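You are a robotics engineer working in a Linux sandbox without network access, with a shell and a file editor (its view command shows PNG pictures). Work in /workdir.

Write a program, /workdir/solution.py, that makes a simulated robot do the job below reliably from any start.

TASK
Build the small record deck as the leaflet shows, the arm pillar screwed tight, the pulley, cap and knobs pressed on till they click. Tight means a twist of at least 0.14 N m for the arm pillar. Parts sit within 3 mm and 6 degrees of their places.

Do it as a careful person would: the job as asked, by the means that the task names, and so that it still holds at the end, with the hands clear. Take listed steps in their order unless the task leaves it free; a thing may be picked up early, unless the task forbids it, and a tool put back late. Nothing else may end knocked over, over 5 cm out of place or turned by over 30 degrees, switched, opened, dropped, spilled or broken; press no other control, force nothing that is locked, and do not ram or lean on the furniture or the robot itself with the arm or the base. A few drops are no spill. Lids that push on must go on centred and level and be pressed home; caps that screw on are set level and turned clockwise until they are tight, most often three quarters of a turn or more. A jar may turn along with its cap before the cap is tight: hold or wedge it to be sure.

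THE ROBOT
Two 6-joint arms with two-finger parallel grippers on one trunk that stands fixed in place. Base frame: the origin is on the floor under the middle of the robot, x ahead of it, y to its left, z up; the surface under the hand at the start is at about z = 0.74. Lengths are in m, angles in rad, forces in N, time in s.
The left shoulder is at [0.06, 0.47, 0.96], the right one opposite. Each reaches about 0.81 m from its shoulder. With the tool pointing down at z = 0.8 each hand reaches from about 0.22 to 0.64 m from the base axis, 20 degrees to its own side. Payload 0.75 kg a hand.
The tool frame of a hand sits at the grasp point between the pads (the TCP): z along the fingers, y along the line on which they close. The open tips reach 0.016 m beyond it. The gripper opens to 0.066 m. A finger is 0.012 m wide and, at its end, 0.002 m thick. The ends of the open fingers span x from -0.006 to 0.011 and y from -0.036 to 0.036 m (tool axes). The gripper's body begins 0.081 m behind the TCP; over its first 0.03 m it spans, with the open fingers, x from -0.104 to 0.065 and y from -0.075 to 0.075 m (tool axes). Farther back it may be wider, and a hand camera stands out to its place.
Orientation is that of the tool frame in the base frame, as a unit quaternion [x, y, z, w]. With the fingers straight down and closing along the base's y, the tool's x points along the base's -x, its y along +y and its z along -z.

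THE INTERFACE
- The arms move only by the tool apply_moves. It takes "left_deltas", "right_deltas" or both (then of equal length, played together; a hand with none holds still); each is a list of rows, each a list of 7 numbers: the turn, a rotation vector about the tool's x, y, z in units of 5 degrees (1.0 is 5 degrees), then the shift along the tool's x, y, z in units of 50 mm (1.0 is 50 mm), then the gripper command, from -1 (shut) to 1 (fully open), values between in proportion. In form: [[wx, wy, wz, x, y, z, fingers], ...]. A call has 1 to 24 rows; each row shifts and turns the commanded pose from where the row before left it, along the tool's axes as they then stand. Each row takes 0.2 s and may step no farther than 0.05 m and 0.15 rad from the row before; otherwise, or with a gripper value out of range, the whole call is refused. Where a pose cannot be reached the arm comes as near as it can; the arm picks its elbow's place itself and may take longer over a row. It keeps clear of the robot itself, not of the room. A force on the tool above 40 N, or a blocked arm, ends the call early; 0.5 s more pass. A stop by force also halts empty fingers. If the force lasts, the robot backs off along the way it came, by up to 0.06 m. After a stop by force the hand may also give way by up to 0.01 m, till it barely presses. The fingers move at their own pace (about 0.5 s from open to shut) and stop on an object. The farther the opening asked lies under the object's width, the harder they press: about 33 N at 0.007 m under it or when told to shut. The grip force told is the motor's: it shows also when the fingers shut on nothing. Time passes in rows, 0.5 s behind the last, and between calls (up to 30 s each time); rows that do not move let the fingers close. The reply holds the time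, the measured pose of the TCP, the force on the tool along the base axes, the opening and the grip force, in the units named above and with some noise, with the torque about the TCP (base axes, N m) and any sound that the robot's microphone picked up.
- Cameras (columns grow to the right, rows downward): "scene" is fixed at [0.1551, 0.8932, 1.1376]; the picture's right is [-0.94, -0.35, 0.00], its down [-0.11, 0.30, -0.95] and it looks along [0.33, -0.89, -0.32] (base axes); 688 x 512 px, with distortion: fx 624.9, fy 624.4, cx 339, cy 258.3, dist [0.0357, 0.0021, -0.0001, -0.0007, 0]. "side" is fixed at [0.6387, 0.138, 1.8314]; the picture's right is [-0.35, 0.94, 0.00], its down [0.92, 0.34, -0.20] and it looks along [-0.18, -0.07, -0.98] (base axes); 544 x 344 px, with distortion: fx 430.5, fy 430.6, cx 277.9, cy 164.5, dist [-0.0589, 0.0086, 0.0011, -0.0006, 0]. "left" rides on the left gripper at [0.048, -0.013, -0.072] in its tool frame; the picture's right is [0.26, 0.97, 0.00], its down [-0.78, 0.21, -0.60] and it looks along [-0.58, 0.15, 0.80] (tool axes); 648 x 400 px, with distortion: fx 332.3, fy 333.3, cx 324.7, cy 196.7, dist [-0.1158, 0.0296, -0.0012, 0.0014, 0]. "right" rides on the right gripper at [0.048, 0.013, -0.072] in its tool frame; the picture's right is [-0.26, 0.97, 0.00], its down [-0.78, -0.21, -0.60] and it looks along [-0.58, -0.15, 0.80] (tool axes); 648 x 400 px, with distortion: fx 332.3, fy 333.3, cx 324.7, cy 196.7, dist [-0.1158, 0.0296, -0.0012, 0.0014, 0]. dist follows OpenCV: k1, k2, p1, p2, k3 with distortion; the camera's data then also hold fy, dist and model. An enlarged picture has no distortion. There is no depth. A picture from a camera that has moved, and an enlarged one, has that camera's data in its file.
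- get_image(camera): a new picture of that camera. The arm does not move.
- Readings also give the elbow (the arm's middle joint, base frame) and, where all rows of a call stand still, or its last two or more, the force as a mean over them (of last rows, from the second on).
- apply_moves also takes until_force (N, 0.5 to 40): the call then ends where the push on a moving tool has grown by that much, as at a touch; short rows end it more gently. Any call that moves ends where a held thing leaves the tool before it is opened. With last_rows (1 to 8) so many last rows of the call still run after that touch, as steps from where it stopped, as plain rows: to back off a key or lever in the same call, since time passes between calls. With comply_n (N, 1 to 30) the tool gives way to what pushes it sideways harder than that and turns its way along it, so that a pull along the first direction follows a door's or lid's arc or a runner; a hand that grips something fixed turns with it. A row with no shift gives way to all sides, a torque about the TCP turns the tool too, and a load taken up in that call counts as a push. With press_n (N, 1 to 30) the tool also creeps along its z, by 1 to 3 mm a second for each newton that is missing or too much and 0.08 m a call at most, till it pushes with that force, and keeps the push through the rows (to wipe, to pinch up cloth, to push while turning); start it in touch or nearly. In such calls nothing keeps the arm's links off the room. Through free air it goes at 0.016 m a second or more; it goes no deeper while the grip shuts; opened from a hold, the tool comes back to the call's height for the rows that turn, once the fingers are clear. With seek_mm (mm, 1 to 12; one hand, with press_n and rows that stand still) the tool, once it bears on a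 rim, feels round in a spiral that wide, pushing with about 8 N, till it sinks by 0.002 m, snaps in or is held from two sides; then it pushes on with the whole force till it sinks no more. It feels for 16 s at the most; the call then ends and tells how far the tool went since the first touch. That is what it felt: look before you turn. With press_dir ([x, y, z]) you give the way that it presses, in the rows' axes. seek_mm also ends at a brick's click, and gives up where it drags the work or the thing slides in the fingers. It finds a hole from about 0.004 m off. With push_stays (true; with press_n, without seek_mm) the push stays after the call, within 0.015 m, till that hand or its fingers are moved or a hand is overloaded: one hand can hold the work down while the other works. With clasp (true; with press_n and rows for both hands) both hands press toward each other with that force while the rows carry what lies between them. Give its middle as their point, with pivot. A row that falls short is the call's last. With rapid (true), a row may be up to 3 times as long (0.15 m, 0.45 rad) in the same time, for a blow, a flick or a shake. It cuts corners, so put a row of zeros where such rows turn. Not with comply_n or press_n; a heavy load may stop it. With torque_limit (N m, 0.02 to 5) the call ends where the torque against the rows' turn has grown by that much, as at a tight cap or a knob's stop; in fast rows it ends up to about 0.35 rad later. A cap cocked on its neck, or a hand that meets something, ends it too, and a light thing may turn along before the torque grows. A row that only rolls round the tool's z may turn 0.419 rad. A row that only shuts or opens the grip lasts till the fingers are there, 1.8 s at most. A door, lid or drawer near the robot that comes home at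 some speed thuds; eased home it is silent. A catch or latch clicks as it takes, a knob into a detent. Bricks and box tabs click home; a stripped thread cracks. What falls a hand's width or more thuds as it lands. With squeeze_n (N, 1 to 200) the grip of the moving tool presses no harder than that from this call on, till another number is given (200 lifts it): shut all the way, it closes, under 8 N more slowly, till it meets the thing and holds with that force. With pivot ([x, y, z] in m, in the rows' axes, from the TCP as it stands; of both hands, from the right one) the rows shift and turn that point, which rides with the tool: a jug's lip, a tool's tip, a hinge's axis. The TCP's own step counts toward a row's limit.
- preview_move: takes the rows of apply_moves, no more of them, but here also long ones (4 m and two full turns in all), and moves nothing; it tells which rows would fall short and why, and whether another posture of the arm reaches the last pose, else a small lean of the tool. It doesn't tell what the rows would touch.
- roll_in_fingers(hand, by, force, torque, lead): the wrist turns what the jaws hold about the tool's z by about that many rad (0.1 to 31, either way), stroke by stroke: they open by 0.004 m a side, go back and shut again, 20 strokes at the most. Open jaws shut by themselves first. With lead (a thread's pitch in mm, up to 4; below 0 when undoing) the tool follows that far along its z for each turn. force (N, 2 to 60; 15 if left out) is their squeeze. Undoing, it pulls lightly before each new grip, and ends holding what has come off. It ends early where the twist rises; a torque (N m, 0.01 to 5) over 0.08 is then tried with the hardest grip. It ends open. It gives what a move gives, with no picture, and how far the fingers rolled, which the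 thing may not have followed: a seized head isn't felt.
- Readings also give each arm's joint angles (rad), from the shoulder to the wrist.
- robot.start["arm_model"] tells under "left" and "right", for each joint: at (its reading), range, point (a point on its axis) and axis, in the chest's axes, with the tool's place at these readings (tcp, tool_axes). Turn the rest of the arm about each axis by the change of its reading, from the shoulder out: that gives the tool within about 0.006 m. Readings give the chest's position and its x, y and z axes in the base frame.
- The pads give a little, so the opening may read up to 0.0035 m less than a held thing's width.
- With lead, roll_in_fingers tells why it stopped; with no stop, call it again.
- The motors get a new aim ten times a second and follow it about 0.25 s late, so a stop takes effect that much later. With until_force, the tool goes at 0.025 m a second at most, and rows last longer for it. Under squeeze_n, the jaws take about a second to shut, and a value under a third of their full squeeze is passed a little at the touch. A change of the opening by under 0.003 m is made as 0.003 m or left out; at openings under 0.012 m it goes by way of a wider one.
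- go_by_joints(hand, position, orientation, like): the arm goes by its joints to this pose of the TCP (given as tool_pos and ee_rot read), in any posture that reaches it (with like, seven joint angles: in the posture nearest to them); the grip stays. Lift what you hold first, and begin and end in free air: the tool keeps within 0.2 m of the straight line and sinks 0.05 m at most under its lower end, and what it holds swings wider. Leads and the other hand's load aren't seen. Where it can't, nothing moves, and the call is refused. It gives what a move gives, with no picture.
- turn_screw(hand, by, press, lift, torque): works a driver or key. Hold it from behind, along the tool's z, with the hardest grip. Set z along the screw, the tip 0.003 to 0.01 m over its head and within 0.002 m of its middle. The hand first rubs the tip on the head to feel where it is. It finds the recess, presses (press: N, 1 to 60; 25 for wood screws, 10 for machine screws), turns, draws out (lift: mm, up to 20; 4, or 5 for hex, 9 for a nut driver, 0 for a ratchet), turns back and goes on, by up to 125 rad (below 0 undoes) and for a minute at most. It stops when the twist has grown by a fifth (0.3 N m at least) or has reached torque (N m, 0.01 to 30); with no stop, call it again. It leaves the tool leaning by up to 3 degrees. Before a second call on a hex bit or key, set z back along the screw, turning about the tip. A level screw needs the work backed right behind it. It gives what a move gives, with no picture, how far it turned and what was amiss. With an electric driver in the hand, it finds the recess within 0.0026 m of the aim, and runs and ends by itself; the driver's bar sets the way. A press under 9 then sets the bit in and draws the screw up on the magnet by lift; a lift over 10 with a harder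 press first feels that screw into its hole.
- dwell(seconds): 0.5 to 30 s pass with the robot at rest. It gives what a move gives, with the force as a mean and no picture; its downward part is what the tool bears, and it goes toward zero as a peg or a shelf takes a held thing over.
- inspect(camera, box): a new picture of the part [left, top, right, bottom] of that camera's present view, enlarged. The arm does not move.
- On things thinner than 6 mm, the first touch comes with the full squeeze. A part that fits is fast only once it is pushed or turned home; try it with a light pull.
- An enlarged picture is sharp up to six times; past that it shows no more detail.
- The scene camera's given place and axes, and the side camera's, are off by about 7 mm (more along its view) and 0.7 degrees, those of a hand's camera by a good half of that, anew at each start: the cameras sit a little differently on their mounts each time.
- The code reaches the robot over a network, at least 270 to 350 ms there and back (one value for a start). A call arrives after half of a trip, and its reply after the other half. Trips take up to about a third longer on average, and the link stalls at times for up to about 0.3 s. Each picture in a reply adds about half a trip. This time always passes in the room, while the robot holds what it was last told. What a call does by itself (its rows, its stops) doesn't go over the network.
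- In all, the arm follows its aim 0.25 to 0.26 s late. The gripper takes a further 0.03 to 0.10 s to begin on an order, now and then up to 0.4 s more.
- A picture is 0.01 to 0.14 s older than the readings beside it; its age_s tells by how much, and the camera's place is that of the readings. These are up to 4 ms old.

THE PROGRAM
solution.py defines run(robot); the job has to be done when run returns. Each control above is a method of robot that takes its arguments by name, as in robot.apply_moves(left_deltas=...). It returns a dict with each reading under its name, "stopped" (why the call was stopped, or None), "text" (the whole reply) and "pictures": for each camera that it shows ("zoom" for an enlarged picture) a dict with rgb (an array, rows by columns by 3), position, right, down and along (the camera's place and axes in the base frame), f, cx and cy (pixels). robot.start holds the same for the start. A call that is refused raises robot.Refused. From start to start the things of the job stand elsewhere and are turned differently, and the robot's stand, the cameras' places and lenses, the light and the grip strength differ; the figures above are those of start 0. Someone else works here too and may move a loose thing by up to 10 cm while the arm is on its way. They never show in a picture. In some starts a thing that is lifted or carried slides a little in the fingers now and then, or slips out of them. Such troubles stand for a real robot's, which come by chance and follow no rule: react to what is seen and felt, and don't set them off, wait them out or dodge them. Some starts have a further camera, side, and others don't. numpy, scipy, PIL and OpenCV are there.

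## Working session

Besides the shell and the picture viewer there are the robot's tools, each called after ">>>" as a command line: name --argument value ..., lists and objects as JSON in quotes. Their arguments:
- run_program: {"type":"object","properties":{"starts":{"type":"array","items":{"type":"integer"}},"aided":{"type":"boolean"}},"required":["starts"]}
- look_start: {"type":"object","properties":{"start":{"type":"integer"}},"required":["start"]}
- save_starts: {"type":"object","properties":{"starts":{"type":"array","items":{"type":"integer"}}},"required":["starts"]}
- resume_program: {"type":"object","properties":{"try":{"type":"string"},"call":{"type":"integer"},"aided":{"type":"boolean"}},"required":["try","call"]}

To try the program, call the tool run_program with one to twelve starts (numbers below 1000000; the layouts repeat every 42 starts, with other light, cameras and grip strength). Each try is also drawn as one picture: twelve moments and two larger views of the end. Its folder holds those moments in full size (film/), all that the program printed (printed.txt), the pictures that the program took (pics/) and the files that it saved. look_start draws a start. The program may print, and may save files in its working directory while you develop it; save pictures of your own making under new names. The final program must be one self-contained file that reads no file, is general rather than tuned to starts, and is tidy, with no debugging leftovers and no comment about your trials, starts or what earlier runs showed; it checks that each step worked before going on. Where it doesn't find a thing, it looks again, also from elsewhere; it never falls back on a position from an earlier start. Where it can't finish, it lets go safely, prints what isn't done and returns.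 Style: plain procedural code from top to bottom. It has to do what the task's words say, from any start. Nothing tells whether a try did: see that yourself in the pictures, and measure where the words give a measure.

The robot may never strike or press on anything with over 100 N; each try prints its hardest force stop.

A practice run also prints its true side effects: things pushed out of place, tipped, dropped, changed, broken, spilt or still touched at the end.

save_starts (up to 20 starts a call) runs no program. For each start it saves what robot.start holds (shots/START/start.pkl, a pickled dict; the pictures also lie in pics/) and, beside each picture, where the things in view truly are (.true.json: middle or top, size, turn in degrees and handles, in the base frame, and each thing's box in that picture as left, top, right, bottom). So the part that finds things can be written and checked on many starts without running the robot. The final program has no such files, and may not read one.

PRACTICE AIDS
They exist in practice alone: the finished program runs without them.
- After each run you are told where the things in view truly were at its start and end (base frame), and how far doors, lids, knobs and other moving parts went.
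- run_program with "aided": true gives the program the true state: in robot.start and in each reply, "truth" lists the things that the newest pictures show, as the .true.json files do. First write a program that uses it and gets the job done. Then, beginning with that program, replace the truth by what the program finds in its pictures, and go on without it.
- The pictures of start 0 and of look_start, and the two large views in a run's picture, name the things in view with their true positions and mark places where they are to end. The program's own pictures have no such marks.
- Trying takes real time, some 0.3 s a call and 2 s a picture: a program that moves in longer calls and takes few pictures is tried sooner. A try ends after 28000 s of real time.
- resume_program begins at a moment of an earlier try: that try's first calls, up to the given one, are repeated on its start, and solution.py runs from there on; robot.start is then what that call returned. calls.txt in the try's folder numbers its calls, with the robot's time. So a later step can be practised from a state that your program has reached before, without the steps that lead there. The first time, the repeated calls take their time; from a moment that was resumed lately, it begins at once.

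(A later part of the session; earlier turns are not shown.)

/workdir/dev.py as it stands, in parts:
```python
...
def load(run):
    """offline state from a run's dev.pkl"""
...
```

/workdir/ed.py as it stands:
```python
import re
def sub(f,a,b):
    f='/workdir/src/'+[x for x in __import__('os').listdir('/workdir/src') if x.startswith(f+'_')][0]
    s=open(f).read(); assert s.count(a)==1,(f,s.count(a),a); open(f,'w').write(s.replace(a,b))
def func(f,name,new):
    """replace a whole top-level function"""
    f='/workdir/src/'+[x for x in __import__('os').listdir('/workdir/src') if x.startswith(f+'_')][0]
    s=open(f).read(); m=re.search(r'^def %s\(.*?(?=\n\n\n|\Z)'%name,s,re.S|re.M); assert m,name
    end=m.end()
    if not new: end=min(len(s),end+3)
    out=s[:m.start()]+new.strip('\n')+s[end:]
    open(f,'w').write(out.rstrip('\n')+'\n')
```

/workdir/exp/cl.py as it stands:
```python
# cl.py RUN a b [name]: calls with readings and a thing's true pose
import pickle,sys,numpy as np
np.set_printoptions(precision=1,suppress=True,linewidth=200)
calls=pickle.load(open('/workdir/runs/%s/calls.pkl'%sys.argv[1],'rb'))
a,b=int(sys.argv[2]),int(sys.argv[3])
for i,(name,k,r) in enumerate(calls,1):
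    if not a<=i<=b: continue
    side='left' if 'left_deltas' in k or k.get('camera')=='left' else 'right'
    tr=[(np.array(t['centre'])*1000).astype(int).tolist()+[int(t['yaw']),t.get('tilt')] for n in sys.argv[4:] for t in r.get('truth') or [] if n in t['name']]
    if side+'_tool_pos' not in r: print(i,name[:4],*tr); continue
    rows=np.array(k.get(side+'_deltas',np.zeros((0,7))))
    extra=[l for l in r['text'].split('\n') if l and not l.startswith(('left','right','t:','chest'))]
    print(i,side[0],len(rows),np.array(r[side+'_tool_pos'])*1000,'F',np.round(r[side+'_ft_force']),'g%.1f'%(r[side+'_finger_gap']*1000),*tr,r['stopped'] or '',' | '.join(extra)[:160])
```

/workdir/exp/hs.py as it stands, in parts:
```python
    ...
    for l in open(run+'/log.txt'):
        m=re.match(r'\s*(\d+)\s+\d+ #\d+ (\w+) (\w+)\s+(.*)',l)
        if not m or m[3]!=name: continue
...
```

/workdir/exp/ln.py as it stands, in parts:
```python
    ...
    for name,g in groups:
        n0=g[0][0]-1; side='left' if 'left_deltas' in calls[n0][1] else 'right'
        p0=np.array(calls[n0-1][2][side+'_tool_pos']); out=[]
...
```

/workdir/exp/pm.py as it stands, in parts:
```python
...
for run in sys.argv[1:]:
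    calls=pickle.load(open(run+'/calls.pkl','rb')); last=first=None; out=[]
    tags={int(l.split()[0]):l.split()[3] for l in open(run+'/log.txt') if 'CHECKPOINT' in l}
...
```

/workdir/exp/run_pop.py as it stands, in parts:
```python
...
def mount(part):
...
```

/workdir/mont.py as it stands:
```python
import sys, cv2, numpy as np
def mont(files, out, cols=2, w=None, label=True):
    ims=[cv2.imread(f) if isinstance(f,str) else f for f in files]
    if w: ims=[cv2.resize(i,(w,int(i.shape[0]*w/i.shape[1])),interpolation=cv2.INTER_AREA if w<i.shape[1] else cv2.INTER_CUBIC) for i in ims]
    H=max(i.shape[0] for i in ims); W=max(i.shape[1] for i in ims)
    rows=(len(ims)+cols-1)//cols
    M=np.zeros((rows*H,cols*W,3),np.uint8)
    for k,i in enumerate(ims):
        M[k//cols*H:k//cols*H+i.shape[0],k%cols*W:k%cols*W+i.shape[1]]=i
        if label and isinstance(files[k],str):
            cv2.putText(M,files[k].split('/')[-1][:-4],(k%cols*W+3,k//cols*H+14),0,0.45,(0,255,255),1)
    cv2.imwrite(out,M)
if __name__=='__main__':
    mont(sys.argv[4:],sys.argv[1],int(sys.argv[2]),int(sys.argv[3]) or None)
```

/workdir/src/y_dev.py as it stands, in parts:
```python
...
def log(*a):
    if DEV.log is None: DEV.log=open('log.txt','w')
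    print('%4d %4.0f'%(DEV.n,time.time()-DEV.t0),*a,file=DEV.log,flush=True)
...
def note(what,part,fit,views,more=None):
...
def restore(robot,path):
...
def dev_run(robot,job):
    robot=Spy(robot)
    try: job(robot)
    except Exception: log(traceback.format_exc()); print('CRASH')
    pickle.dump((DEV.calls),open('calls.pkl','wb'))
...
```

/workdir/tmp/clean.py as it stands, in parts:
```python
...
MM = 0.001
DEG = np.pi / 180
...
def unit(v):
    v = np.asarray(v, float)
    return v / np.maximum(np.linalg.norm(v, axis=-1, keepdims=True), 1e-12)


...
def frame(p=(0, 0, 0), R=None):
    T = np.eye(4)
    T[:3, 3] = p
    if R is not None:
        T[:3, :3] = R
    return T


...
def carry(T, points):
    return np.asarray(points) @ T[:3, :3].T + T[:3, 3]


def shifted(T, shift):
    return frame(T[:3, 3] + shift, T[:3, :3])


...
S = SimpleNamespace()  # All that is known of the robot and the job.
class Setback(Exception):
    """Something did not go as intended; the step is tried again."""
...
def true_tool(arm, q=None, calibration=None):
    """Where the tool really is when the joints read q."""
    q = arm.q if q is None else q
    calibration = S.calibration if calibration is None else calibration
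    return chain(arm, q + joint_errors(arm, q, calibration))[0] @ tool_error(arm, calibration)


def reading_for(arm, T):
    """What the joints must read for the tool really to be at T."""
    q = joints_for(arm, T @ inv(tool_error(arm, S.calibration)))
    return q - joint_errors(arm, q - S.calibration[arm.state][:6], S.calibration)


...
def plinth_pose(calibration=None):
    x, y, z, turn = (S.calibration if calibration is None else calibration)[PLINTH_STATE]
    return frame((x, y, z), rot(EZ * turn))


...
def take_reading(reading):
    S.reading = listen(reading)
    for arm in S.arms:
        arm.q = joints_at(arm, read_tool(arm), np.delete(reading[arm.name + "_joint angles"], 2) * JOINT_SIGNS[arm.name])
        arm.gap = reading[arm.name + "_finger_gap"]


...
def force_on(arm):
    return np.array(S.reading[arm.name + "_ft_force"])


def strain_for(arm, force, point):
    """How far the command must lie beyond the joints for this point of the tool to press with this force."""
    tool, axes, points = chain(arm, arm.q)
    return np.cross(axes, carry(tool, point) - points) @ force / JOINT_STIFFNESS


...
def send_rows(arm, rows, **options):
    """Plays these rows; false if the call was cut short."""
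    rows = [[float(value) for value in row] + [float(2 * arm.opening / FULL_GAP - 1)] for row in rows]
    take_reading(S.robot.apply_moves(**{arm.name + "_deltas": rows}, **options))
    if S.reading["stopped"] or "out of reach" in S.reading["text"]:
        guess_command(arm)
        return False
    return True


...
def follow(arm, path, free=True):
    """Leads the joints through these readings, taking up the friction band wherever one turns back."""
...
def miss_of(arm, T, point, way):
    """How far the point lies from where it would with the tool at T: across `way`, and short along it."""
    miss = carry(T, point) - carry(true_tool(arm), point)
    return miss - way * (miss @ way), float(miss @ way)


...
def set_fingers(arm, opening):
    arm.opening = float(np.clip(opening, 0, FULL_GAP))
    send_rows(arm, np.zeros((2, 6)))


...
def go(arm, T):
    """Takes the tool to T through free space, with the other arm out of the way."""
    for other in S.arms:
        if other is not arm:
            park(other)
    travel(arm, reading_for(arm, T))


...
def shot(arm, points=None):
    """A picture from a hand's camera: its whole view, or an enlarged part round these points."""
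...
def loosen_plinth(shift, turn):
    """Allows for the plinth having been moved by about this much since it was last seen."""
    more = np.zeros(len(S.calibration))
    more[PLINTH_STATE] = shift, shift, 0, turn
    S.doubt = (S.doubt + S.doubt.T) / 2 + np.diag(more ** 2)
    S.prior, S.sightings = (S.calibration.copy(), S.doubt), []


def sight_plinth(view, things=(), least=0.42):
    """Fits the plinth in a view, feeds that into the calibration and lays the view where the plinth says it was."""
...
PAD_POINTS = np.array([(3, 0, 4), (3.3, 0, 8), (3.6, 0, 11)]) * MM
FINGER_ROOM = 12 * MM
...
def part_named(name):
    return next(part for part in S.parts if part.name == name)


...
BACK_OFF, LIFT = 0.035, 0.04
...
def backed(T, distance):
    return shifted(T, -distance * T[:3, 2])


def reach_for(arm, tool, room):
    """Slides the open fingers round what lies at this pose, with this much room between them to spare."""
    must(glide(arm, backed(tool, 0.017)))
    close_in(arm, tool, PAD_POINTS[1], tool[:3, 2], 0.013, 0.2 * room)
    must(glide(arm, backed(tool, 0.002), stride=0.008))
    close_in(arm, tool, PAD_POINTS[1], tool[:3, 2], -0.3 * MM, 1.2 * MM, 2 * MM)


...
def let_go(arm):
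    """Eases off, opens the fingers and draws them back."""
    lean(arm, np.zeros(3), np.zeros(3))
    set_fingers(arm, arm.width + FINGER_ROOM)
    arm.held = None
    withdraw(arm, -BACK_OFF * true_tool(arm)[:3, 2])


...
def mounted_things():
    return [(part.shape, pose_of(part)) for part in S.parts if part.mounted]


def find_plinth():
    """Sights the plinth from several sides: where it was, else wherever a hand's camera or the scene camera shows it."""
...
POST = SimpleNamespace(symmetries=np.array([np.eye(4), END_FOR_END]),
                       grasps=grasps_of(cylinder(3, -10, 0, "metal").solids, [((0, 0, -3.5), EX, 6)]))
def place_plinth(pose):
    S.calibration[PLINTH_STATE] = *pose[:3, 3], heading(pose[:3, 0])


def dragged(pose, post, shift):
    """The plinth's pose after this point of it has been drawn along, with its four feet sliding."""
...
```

View /workdir/tmp/a.png

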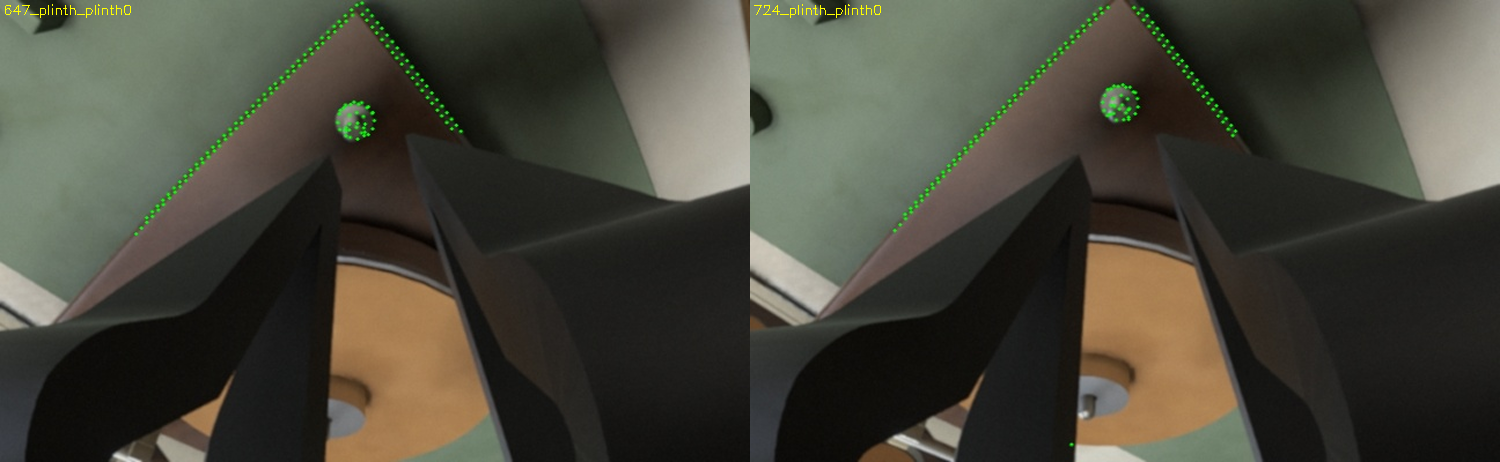

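```bash
cd /workdir && grep -n "arm.mount\|\.mount\b" src/*.py | head -8 | cut -c1-170; python3 - <<'E'
from ed import *
func('m','drag_plinth','''def grip_post(arm, tool):
    """Shuts the fingers on a post of the plinth. One view leaves its distance in doubt, so after a miss they go farther."""
    arm.width = POST.grasps.widths[0]
    arm.opening = arm.width + FINGER_ROOM
    go(arm, backed(plinth_pose() @ tool, BACK_OFF))
    sight_plinth(shot(arm), mounted_things())
    S.plinth_sure = False
    for farther in (0, 3 * MM, 5.5 * MM):
        reach_for(arm, plinth_pose() @ tool @ frame(farther * unit(PAD_POINTS[1] - arm.mount[:3, 3])), FINGER_ROOM)
        set_fingers(arm, 0)
        note('post', None, None, [], (farther, arm.gap))
        if arm.gap > 2 * MM:
            return
        let_go(arm)
    raise Setback("the fingers have missed the plinth's post")


def drag_plinth(drag):
    """Draws the plinth along in short steps, pulling harder where it sticks and less where it runs ahead."""
    arm, point, force = drag.arm, PAD_POINTS[1], 6
    grip_post(arm, drag.tool)
    start = true_tool(arm)
    goal, short = shifted(start, drag.way * drag.distance), drag.distance
    for _ in range(40):
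        step = min(short, 6 * MM)
        aim = reading_for(arm, shifted(goal, -drag.way * (short - step))) + strain_for(arm, drag.way * force, point)
        if short < 4 * MM or force > 26 or arm.gap < 2 * MM or not follow(arm, np.array([aim] * 2), free=False):
            break
        short, before = miss_of(arm, goal, point, drag.way)[1], short
        force = max(force + min(600 * (step - before + short), 2.5), 0)
        note('drag', None, None, [], np.r_[force, short * 1000, miss_of(arm, goal, point, drag.way)[0] * 1000, force_on(arm), arm.gap * 1000])
    place_plinth(dragged(plinth_pose(), drag.post, (carry(true_tool(arm), point) - carry(start, point)) * (1, 1, 0)))
    loosen_plinth(5 * MM, 2 * DEG)
    let_go(arm)
    find_plinth()
''')
E
cat > exp/res.py <<'E'
def job(robot):
    restore(robot,'/workdir/runs/032_start55/ck_8headshell.pkl')
    mount(part_named('headshell'))
def run(robot): dev_run(robot,job)
E
./mk exp/res.py
```

```text
src/g_looking.py:45:    view.tool, view.pose = tool, tool @ view.arm.mount @ view.pan
src/g_looking.py:63:    arm.mount = inv(max(fits, key=lambda fit: fit.score).pose) @ arm.given_mount
src/g_looking.py:175:                T = frame(target - R @ (arm.mount[:3, 3] + sight * (distance + farther)), R)
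src/g_looking.py:207:        arm.given_mount = arm.mount = inv(read_tool(arm)) @ arm.lens.pose
src/y_dev.py:50:        mounts={a.name:(a.mount,a.given_mount) for a in S.arms},**more),open('dev.pkl','wb'))
2658 solution.py
```

>>> resume_program --try "032_start55" --call 986 --aided true

```text
start 55: the program ran to its end; ended at 3788 s after 938 calls; force stops 0; side effects: none; picture: runs/033_start55/film.png
truly, at the start (base frame, m): deck plinth middle [0.515, -0.049, 0.776], turned 2.0 degrees; idler wheel middle [0.307, 0.314, 0.753], turned -82.0 degrees; platter spindle middle [0.308, 0.369, 0.775], turned 90.0 degrees; deck platter middle [0.525, 0.331, 0.767], turned -16.0 degrees; record weight middle [0.57, -0.375, 0.758], turned -90.0 degrees; arm rest middle [0.43, -0.375, 0.776], turned -90.0 degrees; tone arm middle [0.513, -0.235, 0.77], turned -90.0 degrees; counterweight middle [0.427, -0.272, 0.762], turned -26.0 degrees; headshell middle [0.631, -0.364, 0.76], turned -13.0 degrees; motor pulley middle [0.54, 0.174, 0.757], turned -179.0 degrees; arm pillar middle [0.466, -0.39, 0.763], turned -76.0 degrees; pivot cap middle [0.499, -0.275, 0.757], turned 172.0 degrees; deck knob middle [0.321, 0.075, 0.758], turned 77.0 degrees; deck knob middle [0.355, -0.35, 0.758], turned 175.0 degrees; record deck parts board middle [0.475, -0.04, 0.756], turned -90.0 degrees
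truly, at the end (base frame, m): deck plinth middle [0.488, -0.051, 0.776], turned -9.0 degrees; idler wheel middle [0.431, 0.007, 0.795], turned 61.0 degrees; platter spindle middle [0.464, -0.039, 0.799], turned 113.0 degrees; deck platter middle [0.464, -0.039, 0.807], turned -15.0 degrees; record weight middle [0.571, -0.375, 0.758], turned -90.0 degrees; arm rest middle [0.589, -0.087, 0.798], turned 171.0 degrees; tone arm middle [0.595, -0.049, 0.818], turned -9.0 degrees; counterweight middle [0.428, -0.272, 0.762], turned -26.0 degrees; headshell middle [0.601, -0.138, 0.794], turned -145.0 degrees; motor pulley middle [0.417, -0.018, 0.795], turned 137.0 degrees; arm pillar middle [0.6, -0.013, 0.811], turned 100.0 degrees; pivot cap middle [0.6, -0.013, 0.833], turned -101.0 degrees; deck knob middle [0.322, 0.075, 0.758], turned 77.0 degrees; deck knob middle [0.356, -0.35, 0.758], turned 175.0 degrees; record deck parts board middle [0.476, -0.04, 0.756], turned -90.0 degrees; record deck leaflet middle [0.802, -0.067, 0.873], turned -97.0 degrees
headshell: it did not go on
headshell: it did not go on
headshell: it did not go on
headshell: it is not on its seat
headshell: no hand can bring it to its place
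headshell: no hand can bring it to its place
headshell: no hand can bring it to its place
headshell: no hand can bring it to its place
headshell: no hand can bring it to its place
headshell: no hand can bring it to its place
headshell: no hand can bring it to its place
```

```bash
cd /workdir && sed -E 's/ +/ /g; s/np.float64//g; s/merit 0.00 //; s/^ ?([0-9]+) [0-9]+ /\1 /' runs/033_start55/log.txt | grep -vE "close|plinth edge|direction|board" | awk '/slide/{s=$0; next} {if(s&&/retry/)print s; s=""; print}' | cut -c1-125 | awk '/examine|SETBACK|room|plan|post|drag|retry|slide|lean|down|error/' | head -90; python3 exp/hs.py headshell runs/033_start55 2>&1 | tail -3
```

```text
992 #1 examine headshell merit 0.50 edge 0.75 n 564 at [ 634.24 -365.11 763.01] axis [0.05 0.02 1. ] 
994 #5 room headshell ('right', array([-0.12, -0.07, 0.01]), array([-0.92, 0.38, 0. ]), (0.05), (0.3776648803599104), (0.7707
1000 #10 post plinth (0, 0.0)
1008 #15 post plinth (0.003, 0.0055)
1009 #16 drag plinth [ 3.38 39.63 -0.92 -2.21 -0.06 13.2 6.6 -3.3 5.5 ]
1010 #17 drag plinth [ 5.44 37.06 -0.58 -1.4 -0.04 16.9 9.7 -5.7 5.5 ]
1011 #18 drag plinth [ 4.5 29.5 -0.1 -0.25 -0.29 12.7 5.8 -6.8 5.5 ]
1012 #19 drag plinth [ 7. 29.25 -0.08 -0.19 -0.34 15.8 4.5 -3.8 5.5 ]
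1013 #20 drag plinth [ 4.59 19.24 -1.05 -2.54 -0.3 11. 4.2 -5. 5.5 ]
1014 #21 drag plinth [ 7.09 18.86 -1.01 -2.44 -0.31 16. 7. -5.2 5.5 ]
1015 #22 drag plinth [ 6.86 12.47 -0.99 -2.38 -0.3 14.6 7.1 -6.2 5.5 ]
1016 #23 drag plinth [ 4.46 2.48 -0.55 -1.33 -0.35 11.7 4.9 -4. 5.8 ]
1029 #27 examine headshell merit 0.53 edge 0.72 n 523 at [ 634.02 -365.1 763.35] axis [0.04 0.02 1. ] 
1031 #31 plan headshell ('right', 23, (0.08), (0.21))
1057 #57 slide headshell [ 7.42 11.24 -1.96 0.3 -0.47 3. -1.3 3.9 ]
1057 #58 retry headshell [-0.36 0.05 0.17 11.24]
1076 #80 slide headshell [ 7.38 11.28 0.08 -0.01 0.56 -8.3 -5.7 -0.6 ]
1076 #81 retry headshell [ 0. 0. 1.4 11.28]
1086 #91 slide headshell [10.11 14.18 -2.7 0.41 -0.51 4.5 -0.4 -0.2 ]
1086 #92 retry headshell [-0. -0. -1.4 14.18]
1096 #102 slide headshell [ 9.2 12.89 -0.73 0.11 -0.42 5.4 -1.2 -0.2 ]
1096 #103 retry headshell [ 1.2 -0.18 0.7 12.89]
1124 #131 slide headshell [ 9.95 13.95 -3.26 0.5 -0.76 -10.4 -8.6 0.7 ]
1124 #132 retry headshell [-1.2 0.18 -0.7 13.95]
1132 #139 slide headshell [10.09 13.62 -1.93 0.29 -0.75 6.1 -1.3 1.6 ]
1132 #140 retry headshell [ 1.2 -0.18 -0.7 13.62]
1144 #151 slide headshell [ 9.17 13.29 -0.74 0.11 0.21 5.4 -0.9 0. ]
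1144 #152 retry headshell [-1.2 0.18 0.7 13.29]
1148 #153 SETBACK plinth headshell: it did not go on
1187 #168 examine headshell merit 0.64 edge 0.72 n 484 at [ 560.47 -298.74 766.69] axis [-0.78 -0.24 0.57] 
1189 #172 plan headshell ('right', 17, (0.01), (0.19))
1215 #197 lean headshell [ 8.64 -2.5 -7.8 -1.2 0.22]
1215 #198 retry headshell [-0.36 0.05 0.17 8.97]
1232 #215 slide headshell [ 4.59 9.62 -1.54 0.23 -0.93 -9.4 -7.6 0.1 ]
1232 #216 retry headshell [0. 0. 1.4 9.62]
1249 #233 slide headshell [ 7.09 11.79 -0.72 0.11 -0.68 -7.8 -5.5 2.8 ]
1249 #234 retry headshell [ 0. 0. -1.4 11.79]
1269 #253 slide headshell [ 9.8 13.75 -1.54 0.22 0.48 4.2 -3.9 0.7 ]
1269 #254 retry headshell [ 1.2 -0.17 0.7 13.75]
1305 #293 slide headshell [ 8.77 13.38 -1.07 0.16 0.42 -8.7 -7.8 2.1 ]
1305 #294 retry headshell [-1.2 0.18 -0.7 13.38]
1322 #310 slide headshell [ 8.2 13.47 -2.97 0.43 0.12 -6. -8.2 2.5 ]
1322 #311 retry headshell [ 1.2 -0.17 -0.7 13.47]
1329 #317 slide headshell [ 7.85 12.72 -1.24 0.18 -0.5 6.7 0. -1.5 ]
1329 #318 retry headshell [-1.2 0.18 0.7 12.72]
1333 #319 SETBACK plinth headshell: it did not go on
1372 #334 examine headshell merit 0.50 edge 0.72 n 556 at [ 577.77 -298.75 763.22] axis [0.01 0.02 1. ] 
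1374 #338 plan headshell ('right', 1, (0.06), (1.32))
1409 #375 slide headshell [ 8.88 12.88 0.42 -0.06 1.7 6.4 0.6 1.3 ]
1409 #376 retry headshell [-0.36 0.05 0.16 12.88]
1432 #400 slide headshell [ 9.44 13.31 -1.94 0.28 0.54 3.5 -1.2 0.3 ]
1432 #401 retry headshell [ 0. 0. 1.4 13.31]
1441 #409 slide headshell [ 6.03 10.22 0.97 -0.14 2.58 -1.2 -1.9 0.4 ]
1441 #410 retry headshell [-0. -0. -1.4 10.22]
1461 #432 slide headshell [ 9.66 13.62 -1.62 0.24 -0.63 6. -1. 0.9 ]
1461 #433 retry headshell [ 1.2 -0.18 0.7 13.62]
1482 #454 slide headshell [ 8.6 13.16 -2.41 0.35 -3.15 -9.3 -9.5 0.8 ]
1482 #455 retry headshell [-1.2 0.17 -0.7 13.16]
1520 #494 slide headshell [ 8.92 13.46 -3.85 0.56 -2.72 3.1 -2.6 1.7 ]
1520 #495 retry headshell [ 1.2 -0.18 -0.7 13.46]
1562 #539 slide headshell [ 9.25 12.92 1.46 -0.21 1.03 -2.5 -4.4 -1.2 ]
1562 #540 retry headshell [-1.2 0.17 0.7 12.92]
1566 #541 SETBACK plinth headshell: it did not go on
1604 #556 examine headshell merit 0.61 edge 0.72 n 501 at [ 563.03 -299.85 763.36] axis [ 0.03 -0.04 1. ] 
1606 #560 plan headshell ('right', 3, (0.0), (1.32))
1621 #570 down headshell [ 2.16 -0.24 -0.14 -4.4 -3. 2.8 ]
1629 #571 examine headshell merit 0.48 edge 0.63 n 564 at [ 471.08 -185.45 762.62] axis [-0.02 -0.01 1. ] 
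1631 #575 plan headshell ('right', 25, (0.12), (0.23))
1659 #606 lean headshell [ 7.66 0.2 -8.6 -0.5 0.58]
1659 #607 retry headshell [-0.35 0.06 0.18 7.52]
1668 #615 lean headshell [ 7.56 -0.7 -8.9 -1.2 -0.66]
1668 #616 retry headshell [0. 0. 1.4 7.74]
1679 #626 lean headshell [ 7.43 -0.2 -8.4 -1.8 0.42]
1679 #627 retry headshell [-0. -0. -1.4 7.45]
1692 #639 lean headshell [ 2.82 -5.2 -9.6 -2.6 0.99]
1704 #649 SETBACK plinth headshell: it is not on its seat
1742 #667 examine headshell merit 0.46 edge 0.70 n 556 at [ 603.42 -138.75 797.71] axis [ 0.21 -0.98 -0.04] 
1744 #671 SETBACK plinth headshell: no hand can bring it to its place
1772 #684 examine headshell merit 0.49 edge 0.73 n 558 at [ 603.77 -139.09 797.66] axis [ 0.23 -0.97 -0.02] 
1774 #688 SETBACK plinth headshell: no hand can bring it to its place
1802 #701 examine headshell merit 0.46 edge 0.74 n 489 at [ 604.04 -138.79 796.98] axis [ 0.23 -0.97 -0.03] 
1804 #705 SETBACK plinth headshell: no hand can bring it to its place
1832 #718 examine headshell merit 0.48 edge 0.72 n 554 at [ 603.88 -138.91 797.5 ] axis [ 0.22 -0.97 -0.02] 
1834 #722 SETBACK plinth headshell: no hand can bring it to its place
1862 #735 examine headshell merit 0.47 edge 0.71 n 537 at [ 603.89 -138.75 797.59] axis [ 0.22 -0.97 -0.03] 
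1864 #739 SETBACK plinth headshell: no hand can bring it to its place
1892 #752 examine headshell merit 0.46 edge 0.71 n 532 at [ 604.05 -138.82 797.45] axis [ 0.23 -0.97 -0.03] 
1894 #756 SETBACK plinth headshell: no hand can bring it to its place
1922 #769 examine headshell merit 0.49 edge 0.69 n 526 at [ 603.82 -138.79 797.49] axis [ 0.22 -0.97 -0.04] 
1924 #773 SETBACK plinth headshell: no hand can bring it to its place
033_55 r17 tilt grip 90 lift 90 slide 90 dyaw -136.0 corr [0.7, 6.9, 0.2, 0.6, 0.0, 1.4] retries 7 end 12.72
033_55 r1 tilt grip 90 lift 90 slide 90 dyaw -136.0 corr [1.1, 16.5, 0.7, 2.3, 0.2, 0.8] retries 7 end 12.92
033_55 r25 tilt grip 90 lift 90 slide 90 dyaw -136.0 corr [0.9, 6.2, 0.4, 0.7, 0.2, 0.2] retries 3 end 3.3
```

```bash
cd /workdir && cat > exp/hr.py <<'E'
# hr.py RUN offset a b: headshell relative to the tone arm (true), with log lines
import pickle,sys,re,numpy as np
np.set_printoptions(precision=1,suppress=True,linewidth=200)
run='/workdir/runs/'+sys.argv[1]; off,a,b=map(int,sys.argv[2:5])
calls=pickle.load(open(run+'/calls.pkl','rb')); logs={}
for l in open(run+'/log.txt'):
    m=re.match(r'\s*(\d+)\s+\d+ #\d+ (\w+) (\w+)\s+(.*)',l)
    if m and m[2] in('slide','lean','retry','close'): logs.setdefault(int(m[1]),m[2][:2]+re.sub(r'\s+',' ',m[4])[:34])
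for i,(name,k,r) in enumerate(calls,off+1):
    if not a<=i<=b or name!='apply_moves': continue
    t={x['name']:x for x in r.get('truth') or []}
    if 'headshell' not in t or 'tone arm' not in t: continue
    h,m=t['headshell'],t['tone arm']; y=np.radians(m['yaw']); R=np.array([[np.cos(y),np.sin(y),0],[-np.sin(y),np.cos(y),0],[0,0,1]])
    side='left' if 'left_deltas' in k else 'right'
    print(i,R@(np.array(h['centre'])-m['centre'])*1000+[0,78.5,4],'dyaw %d t%s at%s ayaw %d'%(h['yaw']-m['yaw'],h.get('tilt'),m.get('tilt'),m['yaw']),'g%.0f'%(r[side+'_finger_gap']*1000),logs.get(i,''))
E
python3 exp/hr.py 033_start55 986 1045 1060; python3 exp/hr.py 033_start55 986 1650 1660;  python3 exp/hr.py 033_start55 986 1684 1700
```

```text
1045 [  2.3 -19.3   4. ] dyaw 0 t4 at0 ayaw -9 g15 
1047 [  0.5 -20.6   1. ] dyaw 0 t7 at0 ayaw -9 g15 cl[ 0.18 -0.03 -0.45 6.93]
1048 [ -0.3 -15.7  -0. ] dyaw 0 t7 at0 ayaw -9 g15 cl[ 0.56 -0.09 0.52 2.54]
1049 [  0.6 -14.6  -0. ] dyaw -1 t7 at0 ayaw -9 g15 cl[-0.49 0.08 -0.08 0.65]
1050 [ -0.2 -13.4  -0. ] dyaw -2 t7 at0 ayaw -8 g15 sl[ 12.65 14.47 -1.04 0.16 -0.07 -10
1051 [ -0.2 -13.4   1. ] dyaw -2 t7 at0 ayaw -8 g15 cl[-1.13 0.17 -0.17 0.36]
1052 [ -1.2 -13.6  -0. ] dyaw -2 t7 at0 ayaw -8 g15 cl[-1.15 0.18 -0.06 0.36]
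1053 [ -0.6 -13.7   1. ] dyaw -1 t7 at0 ayaw -9 g15 cl[ 0.68 -0.1 -0.13 0.33]
1054 [  0.3 -12.6   1. ] dyaw -1 t7 at0 ayaw -9 g15 cl[ 0.36 -0.06 -0.41 -0.58]
1055 [  0.9 -10.5   2. ] dyaw -1 t7 at0 ayaw -9 g15 sl[ 11.42 11.58 -0.12 0.02 -1.67 -11
1056 [ -1.6 -10.6   1. ] dyaw -2 t7 at1 ayaw -8 g15 sl[ 9.42 11.45 -0.91 0.14 -0.9 -4. -
1057 [ -0.6 -10.5   1. ] dyaw -2 t7 at1 ayaw -8 g15 sl[ 7.42 11.24 -1.96 0.3 -0.47 3. -1
1058 [ -0.6 -10.5   2. ] dyaw -2 t7 at1 ayaw -8 g15 
1059 [  0.9 -14.3   1. ] dyaw -2 t7 at0 ayaw -8 g15 cl[-1.43 0.22 0.66 0.97]
1060 [ -0.1 -14.4   2. ] dyaw -2 t7 at0 ayaw -8 g15 cl[-0.79 0.12 -0.28 0.64]
1650 [ -0.7 -21.1   5. ] dyaw 3 t7 at0 ayaw -10 g15 cl[ 0.49 -0.08 0.36 0.51]
1651 [ -0.7 -21.1   5. ] dyaw 3 t7 at0 ayaw -10 g15 cl[ 0.47 -0.08 0.46 0.39]
1652 [ -0.7 -21.1   5. ] dyaw 3 t7 at0 ayaw -10 g15 cl[ 0.11 -0.02 0.23 0.12]
1653 [  0.1 -20.    4. ] dyaw 3 t7 at0 ayaw -10 g15 sl[12.12 13.26 -1.18 0.19 1.09 -9.6 
1654 [  0.1 -20.    6. ] dyaw 3 t7 at0 ayaw -10 g15 cl[-0.53 0.09 -0.22 -0.9 ]
1655 [ -0.2 -18.    6. ] dyaw 3 t7 at0 ayaw -10 g15 sl[11.1 11.94 -0.59 0.1 -0.58 1. -0.
1656 [ -0.4 -17.    6. ] dyaw 3 t7 at0 ayaw -10 g15 sl[ 9.1 10.1 -0.46 0.07 -0.27 2.6 0.
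1657 [ -1.9 -14.2   5. ] dyaw 3 t7 at0 ayaw -10 g15 sl[ 7.1 8.09 0.85 -0.14 0.55 -9.9 -5
1658 [ -2.8 -13.5   5. ] dyaw 0 t7 at0 ayaw -7 g15 sl[ 1.1 7.52 -3.43 0.56 0.85 -11.2 -
1659 [ -2.8 -13.5   5. ] dyaw 0 t7 at0 ayaw -7 g15 le[ 7.66 0.2 -8.6 -0.5 0.58]
1660 [ -1.8 -13.4   5. ] dyaw 0 t7 at0 ayaw -7 g15 
1684 [ -2.4 -21.1   6. ] dyaw 0 t10 at0 ayaw -9 g15 cl[-0.2 0.03 -0.91 0.63]
1685 [ -3.4 -21.3   5. ] dyaw 0 t10 at0 ayaw -9 g15 cl[ 0.51 -0.08 0.33 1.47]
1686 [ -3.3 -22.3   5. ] dyaw 0 t10 at0 ayaw -9 g15 cl[ 0.56 -0.09 0.12 1.58]
1687 [ -3.4 -21.3   5. ] dyaw 0 t10 at0 ayaw -9 g15 sl[13.58 15.29 0.07 -0.01 0.24 8.7 2
1688 [ -4.1 -17.3   6. ] dyaw 0 t10 at0 ayaw -9 g15 sl[11.58 10.31 0.94 -0.15 -0.73 5.4 
1689 [ -4.4 -15.3   6. ] dyaw 0 t10 at0 ayaw -9 g15 sl[ 8.31 8.36 1.62 -0.26 -0.9 1.8 0.
1690 [-6.3 -9.9  9. ] dyaw -2 t11 at0 ayaw -7 g15 sl[ 2.31 3.39 0.21 -0.03 -3.86 -9.5 
1691 [-5.8 -9.6  8. ] dyaw -4 t11 at0 ayaw -6 g15 sl[-3. 3.3 -2.7 0.44 -3.33 -0.6 -5.9
1692 [-5.8 -9.6  9. ] dyaw -3 t11 at0 ayaw -6 g15 le[ 2.82 -5.2 -9.6 -2.6 0.99]
1693 [-3.3 -9.6 10. ] dyaw -2 t11 at0 ayaw -7 g15 
1694 [ 19.8  -8.5 -20. ] dyaw -136 t90 at0 ayaw -9 g28 
1695 [ 19.8  -8.5 -20. ] dyaw -136 t90 at0 ayaw -9 g28 
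1696 [ 19.8  -8.5 -20. ] dyaw -136 t90 at0 ayaw -9 g66 
1699 [ 19.8  -8.5 -20. ] dyaw -136 t90 at0 ayaw -9 g66 
```

```bash
cd /workdir && sed -E 's/ +/ /g; s/np.float64//g; s/^ ?([0-9]+) [0-9]+ /\1 /' runs/033_start55/log.txt | awk '($1>1030 && $1<1048) || ($1>1630 && $1<1650)' | grep -v " close " | cut -c1-125; ./py exp/cl.py 033_start55 50 61 headshell | cut -c1-120;  ./py exp/cl.py 033_start55 650 663 headshell | cut -c1-120; sed -n 48,66p src/g_looking.py
```

```text
1031 #28 direction headshell 40.960762
1031 #29 direction headshell 67.20182
1031 #30 direction headshell 89.91719
1031 #31 plan headshell ('right', 23, (0.08), (0.21))
1033 #32 measure headshell merit 0.67 edge 0.82 n 207 moved [ 0.72 -0.19 -0.69 0.79 -1.63 0.73] 
1038 #37 closed headshell [15.4 -0.47 0.54 1.33]
1041 #38 measure headshell merit 0.59 edge 0.24 n 215 moved [-0.41 -2.1 -0.07 0.7 -0.13 -0.12] 
1041 #39 measure headshell merit 0.63 edge 0.73 n 124 moved [ 1.26 -3.09 -0.17 -0.22 3.82 -1.62] 
1043 #40 measure headshell merit 0.56 edge 0.65 n 124 moved [ 0.24 0.02 -0.06 0.37 -0.09 1.22] 
1043 #41 measure headshell merit 0.59 edge 0.67 n 124 moved [ 0.62 1.91 1.16 6.29 -0.55 0.54] 
1044 #42 measure arm merit 0.50 edge 0.57 n 86 moved [ 0.06 -0.1 0.03 -0.05 0.02 0.17] 
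1046 #43 measure arm merit 0.50 edge 0.53 n 86 moved [ 0.02 -0.17 0.03 -0.04 0.07 0.11] 
1046 #44 measure headshell merit 0.49 edge 0.57 n 67 moved [ 0.04 0.26 0.27 -0.06 0. 0.02] 
1046 #45 measure headshell merit 0.56 edge 0.68 n 66 moved [ 0.58 2.17 1.18 5.94 -0.41 0.95] 
1631 #572 direction headshell 34.13418
1631 #573 direction headshell 54.281635
1631 #574 direction headshell 86.3297
1631 #575 plan headshell ('right', 25, (0.12), (0.23))
1633 #576 measure headshell merit 0.66 edge 0.71 n 272 moved [-0.62 -0.27 -0.27 -1.17 0.59 -0.79] 
1637 #580 closed headshell [15.1 0.08 -0.32 0.95]
1640 #581 measure headshell merit 0.32 edge 0.30 n 254 moved [-0.16 0.11 0.96 0.09 0.74 -0.44] 
1640 #582 measure headshell merit 0.50 edge 0.53 n 174 moved [-2.96 3.67 -5.72 -3.93 -3.2 -3.62] 
1642 #583 measure headshell merit 0.44 edge 0.53 n 190 moved [-0.11 -0.57 0.49 -0.29 0.01 -0.23] 
1642 #584 measure headshell merit 0.44 edge 0.54 n 192 moved [-0.58 -1.37 1.56 0.65 -0.24 -0.07] 
1643 #585 plinth plinth merit 0.00 edge 0.61 n 163 moved [ 0.52 -0.07 -0.01 0.04 0.03 -0.16] 
1643 #586 measure arm merit 0.45 edge 0.68 n 26 moved [ 0.03 0.04 0.08 -0.01 -0.01 -0.38] 
1645 #587 plinth plinth merit 0.00 edge 0.57 n 170 moved [ 0.2 0.06 0.03 0.06 0.07 -0.12] 
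1645 #588 measure arm merit 0.39 edge 0.49 n 54 moved [-0.04 0.06 0.13 -0.04 0. -0.45] 
1645 #589 measure headshell merit 0.45 edge 0.53 n 88 moved [ 0.02 -0.52 0.34 -0.18 0. 0.02] 
1645 #590 measure headshell merit 0.45 edge 0.55 n 87 moved [-0.17 -0.78 0.65 0.05 0.13 0.18] 
50 r 6 [ 635.8 -377.4  780.3] F [-10.  -0.   2.] g27.6 [631, -365, 760, -13, 0]  
51 r 2 [ 635.8 -375.   779.3] F [-10.  -1.   1.] g27.6 [631, -365, 760, -13, 0]  
52 r 2 [ 636.8 -374.6  778.8] F [-10.  -0.   2.] g15.4 [635, -366, 761, -14, 0]  
53 r 6 [ 635.4 -374.2  787. ] F [-0. -1. -4.] g15.4 [634, -366, 769, -14, 0]  
54 r 7 [ 636.4 -374.6  801. ] F [-2.  1. -3.] g15.4 [635, -366, 783, -14, 0]  
55 insp [635, -366, 783, -14, 0]
56 r 16 [ 580.7 -155.8  841.8] F [-0. -1.  3.] g15.4 [579, -146, 824, -8, 4]  
57 insp [579, -146, 823, -8, 4]
58 get_ [579, -146, 822, -8, 4]
59 r 6 [ 581.6 -157.9  835. ] F [4. 2. 1.] g15.1 [581, -148, 818, -9, 4]  
60 get_ [581, -148, 817, -9, 4]
61 r 9 [ 579.1 -156.7  832.1] F [-10.  -5.   0.] g15.1 [579, -149, 815, -9, 7]  
650 r 6 [ 472.1 -194.5  782.6] F [1. 0. 1.] g28.1 [468, -185, 760, 30, 0]  
651 r 2 [ 471.9 -193.5  782.1] F [ 2. -0.  4.] g15.1 [465, -185, 761, 28, 0]  
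652 r 6 [ 471.5 -193.3  792.8] F [ 1. -0. -2.] g15.1 [464, -185, 771, 28, 0]  
653 r 7 [ 473.7 -193.9  807.7] F [ 0.  0. -4.] g15.1 [467, -185, 786, 28, 0]  
654 insp [467, -185, 786, 28, 0]
655 r 24 [ 580.2 -168.1  850.5] F [2. 2. 2.] g15.1 [578, -155, 829, -7, 6]  
656 insp [578, -155, 829, -7, 6]
657 get_ [578, -155, 829, -7, 6]
658 r 6 [ 578.5 -165.3  845. ] F [10.  4. -2.] g15.1 [576, -152, 824, -7, 6]  
659 get_ [576, -152, 824, -7, 6]
660 r 2 [ 577.1 -163.2  841.1] F [ 9.  4. -1.] g15.1 [574, -150, 820, -7, 7]  
661 r 2 [ 577.  -162.2  839.6] F [ 7.  2. -1.] g15.1 [574, -149, 819, -7, 7]  
662 r 2 [ 576.7 -162.   839.6] F [-3. -1. -2.] g15.1 [574, -149, 819, -7, 7]  
663 r 2 [ 577.7 -160.5  840. ] F [3. 1. 1.] g15.1 [575, -147, 819, -7, 7]  

def facing(view, things):
    """The view with these further things hiding what lies behind them."""
    return SimpleNamespace(**{**vars(view), "blockers": view.blockers + things})


def fit_mount(arm, views):
    """Finds how the camera sits on the hand from its pictures of the open fingers."""
    views = [SimpleNamespace(**{**vars(view), "pose": arm.given_mount, "blockers": []}) for view in views]
    shape, eye = finger_edges(arm.gap), arm.given_mount[:3, 3]
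    lever = np.eye(6)
    lever[:3, 3:] = np.cross(eye, np.eye(3))
    prior = lever.T @ stiffness(3 * MM, 0.25 * DEG) @ lever
    fits = [fit_pose(shape, frame(T[:3, 3]), views, prior, np.array([3, 2, 1, 0.7, 0.5, 0.3]) * MM, np.eye(4))
            for view in views for _, T in shift_search(shape, np.eye(4), view, 10 * MM, 0.7 * MM, 2)]
    arm.mount = inv(max(fits, key=lambda fit: fit.score).pose) @ arm.given_mount


def sighting_slopes(arm, q, point):
```

```bash
cd /workdir/runs/033_start55/n; python3 /workdir/mont.py /workdir/tmp/a.png 3 500 038*.jpg 039*.jpg 041*.jpg 581*.jpg 582*.jpg 589*.jpg; cd /workdir; cat > exp/mo.py <<'E'
# mo.py runs/...: fitted camera mount against the given one (mm, deg), and how far parts are shifted sideways by the closing fingers
import pickle,sys,os,numpy as np
from scipy.spatial.transform import Rotation as Ro
np.set_printoptions(precision=1,suppress=True,linewidth=200)
for run in sys.argv[1:]:
    if not os.path.exists(run+'/dev.pkl'): continue
    d=pickle.load(open(run+'/dev.pkl','rb'))
    print(run[5:],*['%s %s %s'%(k[0],(m[:3,3]-g[:3,3])*1000,np.degrees(Ro.from_matrix(m[:3,:3]@g[:3,:3].T).as_rotvec())) for k,(m,g) in d['mounts'].items()])
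E
python3 exp/mo.py runs/031_* runs/032_*
```

```text
031_start25 l [ 4.2 -5.2 -5. ] [ 0.3  0.  -0.3] r [-2.5 -1.9  3. ] [ 0.2  0.1 -0.5]
031_start26 l [1.4 0.8 3.8] [ 0.   0.2 -0.5] r [-3.6  0.7  2.3] [-0.1 -0.3 -0.2]
031_start27 l [-1.1  0.9 -4.8] [-0.   0.1  0.1] r [-3.7  1.8  6.4] [-0.4  0.  -0.2]
031_start28 l [-0.8 -4.1  2. ] [ 0.5 -0.1 -0. ] r [ 3.5  4.9 -1. ] [-0.5 -0.  -0.1]
031_start29 l [-4.6  1.7 -0. ] [ 0.3 -0.2  0.2] r [ 5.1 -3.3 -8.1] [-0.1  0.   0. ]
031_start30 l [ 1.1 -2.8 -3.4] [-0.1  0.  -0.2] r [-5.3 -2.3  2.1] [-0.3  0.3 -0.2]
031_start31 l [-6.1  2.5 -1.1] [0.3 0.  0.2] r [ 1.2  3.  -3.8] [-0.3 -0.3  0.4]
032_start45 l [-1.6  2.2  4. ] [ 0.2  0.3 -0.1] r [0.2 2.  2.6] [-0.3 -0.3  0.4]
032_start49 l [-6.9  1.3  1.5] [ 0.5 -0.3 -0.5] r [-1.6 -2.2 -2.5] [-0.3 -0.1 -0.1]
032_start52 l [ 3.1 -0.3 -0.9] [-0.1 -0.2 -0.2] r [ 7.3  2.8 -9.2] [-0.3  0.1 -0.1]
032_start55 l [ 2.4  3.9 -4.2] [ 0.2  0.1 -0. ] r [-2.9  2.3  1.5] [-0.3  0.2  1. ]
032_start63 l [-2.8 -1.2 -2. ] [ 0.3 -0.   0.1] r [-0.4 -0.5  2.2] [-0.2  0.1 -0.3]
032_start67 l [-0.4  6.   1.5] [ 0.4  0.3 -0.6] r [ 3.4 -2.3 -5. ] [ 0.3  0.  -0.1]
032_start70 l [ 6.3  3.5 -4.9] [-0.1 -0.  -0. ] r [ 0.1 -0.3  1.4] [-0.4 -0.3 -0.3]
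032_start73 l [0.1 2.3 5.4] [ 0.3  0.2 -0.2] r [-1.4  2.6 -5.5] [-0.2 -0.1 -0.1]
```

View /workdir/tmp/a.png

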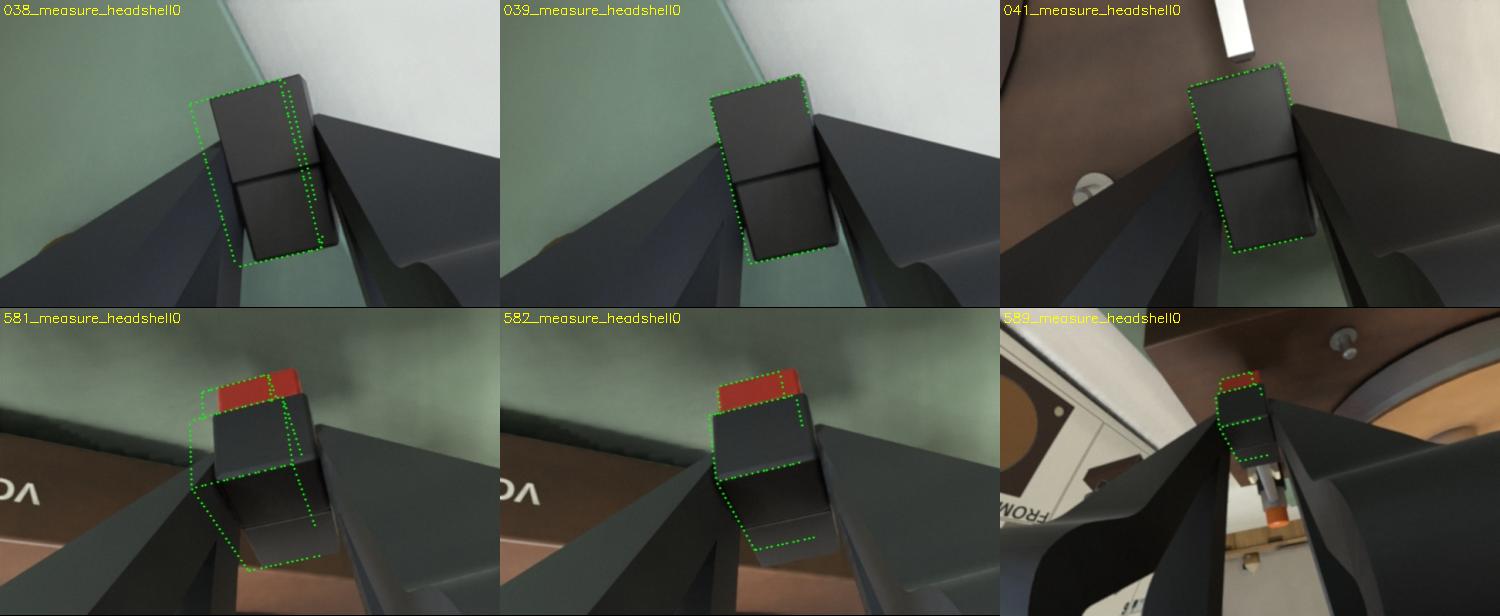

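```bash
cd /workdir && sed -n 30,60p dev.py; sed -n 157,181p src/b_shapes.py; grep -n "fit_mount" -B12 -A12 src/g_looking.py | sed -n '/look_round/,$p' | head -50; grep -n "^def " src/c_vision.py
```

```text
    d=pickle.load(open(f'/workdir/runs/{run}/dev.pkl','rb'))
    S.board,S.parts,S.arms,S.clicks=None,[],[],0
    for n,name in enumerate(('left','right')):
        S.arms.append(SimpleNamespace(name=name,shoulder=SHOULDERS[name],held=None,grasp=None,opening=FULL_GAP,gap=0.066,state=slice(n*len(ARM_SPREADS),(n+1)*len(ARM_SPREADS)),mount=d['mounts'][name][0],given_mount=d['mounts'][name][1]))
    views=[]
    for p in d['views']:
        p=dict(p); rgb=cv2.imdecode(p.pop('png'),1); arm=S.arms[p.pop('arm')=='right']
        v=SimpleNamespace(**p,rgb=rgb,levels=[rgb],cache={},arm=arm)
        v.carried=[(fingers(v.gap),np.eye(4))]; place_view(v,v.tool); views.append(v)
    S.calibration,S.doubt=d['cal'],d['doubt']; S.prior=(S.calibration.copy(),S.doubt); S.sightings=[]
    return d,views
U6=np.r_[[1000]*3,[57.3]*3]
SURVEYS=(2,3,5,6,7,9,10,11,13,14,15,16)
def survey_run(st,run='012'):
    d,views=load(f'{run}_start{st}'); S.board=d['board']
    th={}
    for f in glob.glob(f'/workdir/shots/{st%42}/pics/*.true.json'):
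        for t in json.load(open(f))['things']: th[(t['name'],tuple(t['centre']))]=t
    th=list(th.values()); B=[t for t in th if 'board' in t['name']][0]; P=[t for t in th if t['name']=='deck plinth'][0]
    off=np.r_[(plinth_pose()[:3,3]-P['centre'])[:2],S.board[2,3]-0.75]
    S.random=np.random.default_rng(0)
    truth=[dict(t,name=NAMES[t['name']],centre=np.array(t['centre'])+off,T=shifted(true_pose(t),off)) for t in th if t['name'] in NAMES and t['name']!='deck plinth']
    return views,truth,(S.board[:3,3]-off-B['centre'])[:2]*1000,off*1000
def note(*a,**k): pass
def noted(run,k,i=0):
    d=pickle.load(open(f'/workdir/runs/{run}/n/{k:03d}.pkl','rb')); p=dict(d['views'][i]); rgb=cv2.imdecode(p.pop('png'),1)
    p['arm']=SimpleNamespace(green=d['green'],name=p['arm']); return SimpleNamespace(**p,rgb=rgb,levels=[rgb],cache={}),d['pose']
def rectify(view,T,origin,u,v,su,sv,px=10,gamma=0.6):
    a,b=np.meshgrid(np.arange(su[0],su[1],1/px),np.arange(sv[1],sv[0],-1/px))
    P=(np.array(origin)+a[...,None]*u+b[...,None]*v)*MM; pix=project(view,carry(T,P.reshape(-1,3)))[0].reshape(a.shape+(2,))
    im=cv2.remap(view.rgb[:,:,::-1].copy(),pix.astype(np.float32),None,cv2.INTER_CUBIC); im=((im/255.)**gamma*255).astype(np.uint8)

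# The gripper, in the tool frame. A finger's sections are (z, x from, x to, y from, y to), y from its pad outward.
FINGER_TIP = np.array([3.7, 0, 16]) * MM
FINGER_SECTIONS = ((16, -1.5, 9, 0.3, 1.5), (-20, -13.6, 19.7, 3.4, 16.5), (-42, -22, 28, 5, 23), (-81, -16, 20, 6, 26))
GRIPPER_BODY = shape_of(
    block((-24, -75, -108), (26, 75, -81), "black"), block((-26, -26, -230), (26, 26, -108), "black"),
    hull([(x, y, z) for x, z in ((24, -81), (42, -72), (57, -65), (69, -82), (52, -97), (24, -97)) for y in (-28, 28)]),
    hull([(x, y, z) for x, z in ((-24, -108), (-97, -98), (-110, -118), (-70, -150), (-24, -145)) for y in (-26, 26)]))


def fingers(gap):
    pieces = []
    for side in (-1, 1):
        sections = [[(x, side * (gap / MM / 2 + y), s[0]) for x in s[1:3] for y in s[3:5]] for s in FINGER_SECTIONS]
        pieces += [hull(a + b) for a, b in zip(sections, sections[1:])]
    return shape_of(*pieces)


def finger_edges(gap):
    """The edges of the open fingers that the hand's own camera sees."""
    heel, fork = (-1.51, 0.3, 15.9), (2.54, 1.9, -2.41)
    ends = [(heel, (8.96, 0.3, 15.9)), (heel, (-13.56, 3.43, -20)), (fork, (-3.41, 3.43, -20)),
            (fork, (6.07, 3.43, -20)), ((8.96, 0.54, 15.9), (16.29, 15.74, -20))]
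    return shape_of(piece([line(*[(np.array(p) * MM + EY * gap / 2) * (1, side, 1) for p in pair], EX, EX)
                           for side in (-1, 1) for pair in ends]))
4:def make_view(picture, pose=None):
14:def given_camera(picture):
19:def project(view, points):
32:def rays(view, pixels):
38:def on_level(view, pixels, height):
44:def in_picture(view, pixels, margin=2):
49:def level(view, n):
55:def sample(image, pixels):
61:def hidden(solids, points, eye, slack=0.15 * MM):
86:def unblocked(view, points):
94:def visible_edges(shape, T, view, spacing):
118:def edge_candidates(view, pixels, normals, reach):
138:def edge_terms(shape, T, view, reach, spacing):
152:def best_matches(term, predicted, width):
160:def stiffness(shift, turn):
165:def fit_pose(shape, T, views, prior, widths, anchor=None, spacing=4):
190:def edge_maps(view, n):
205:def shift_search(shape, T, view, reach, grain, count=1):
```

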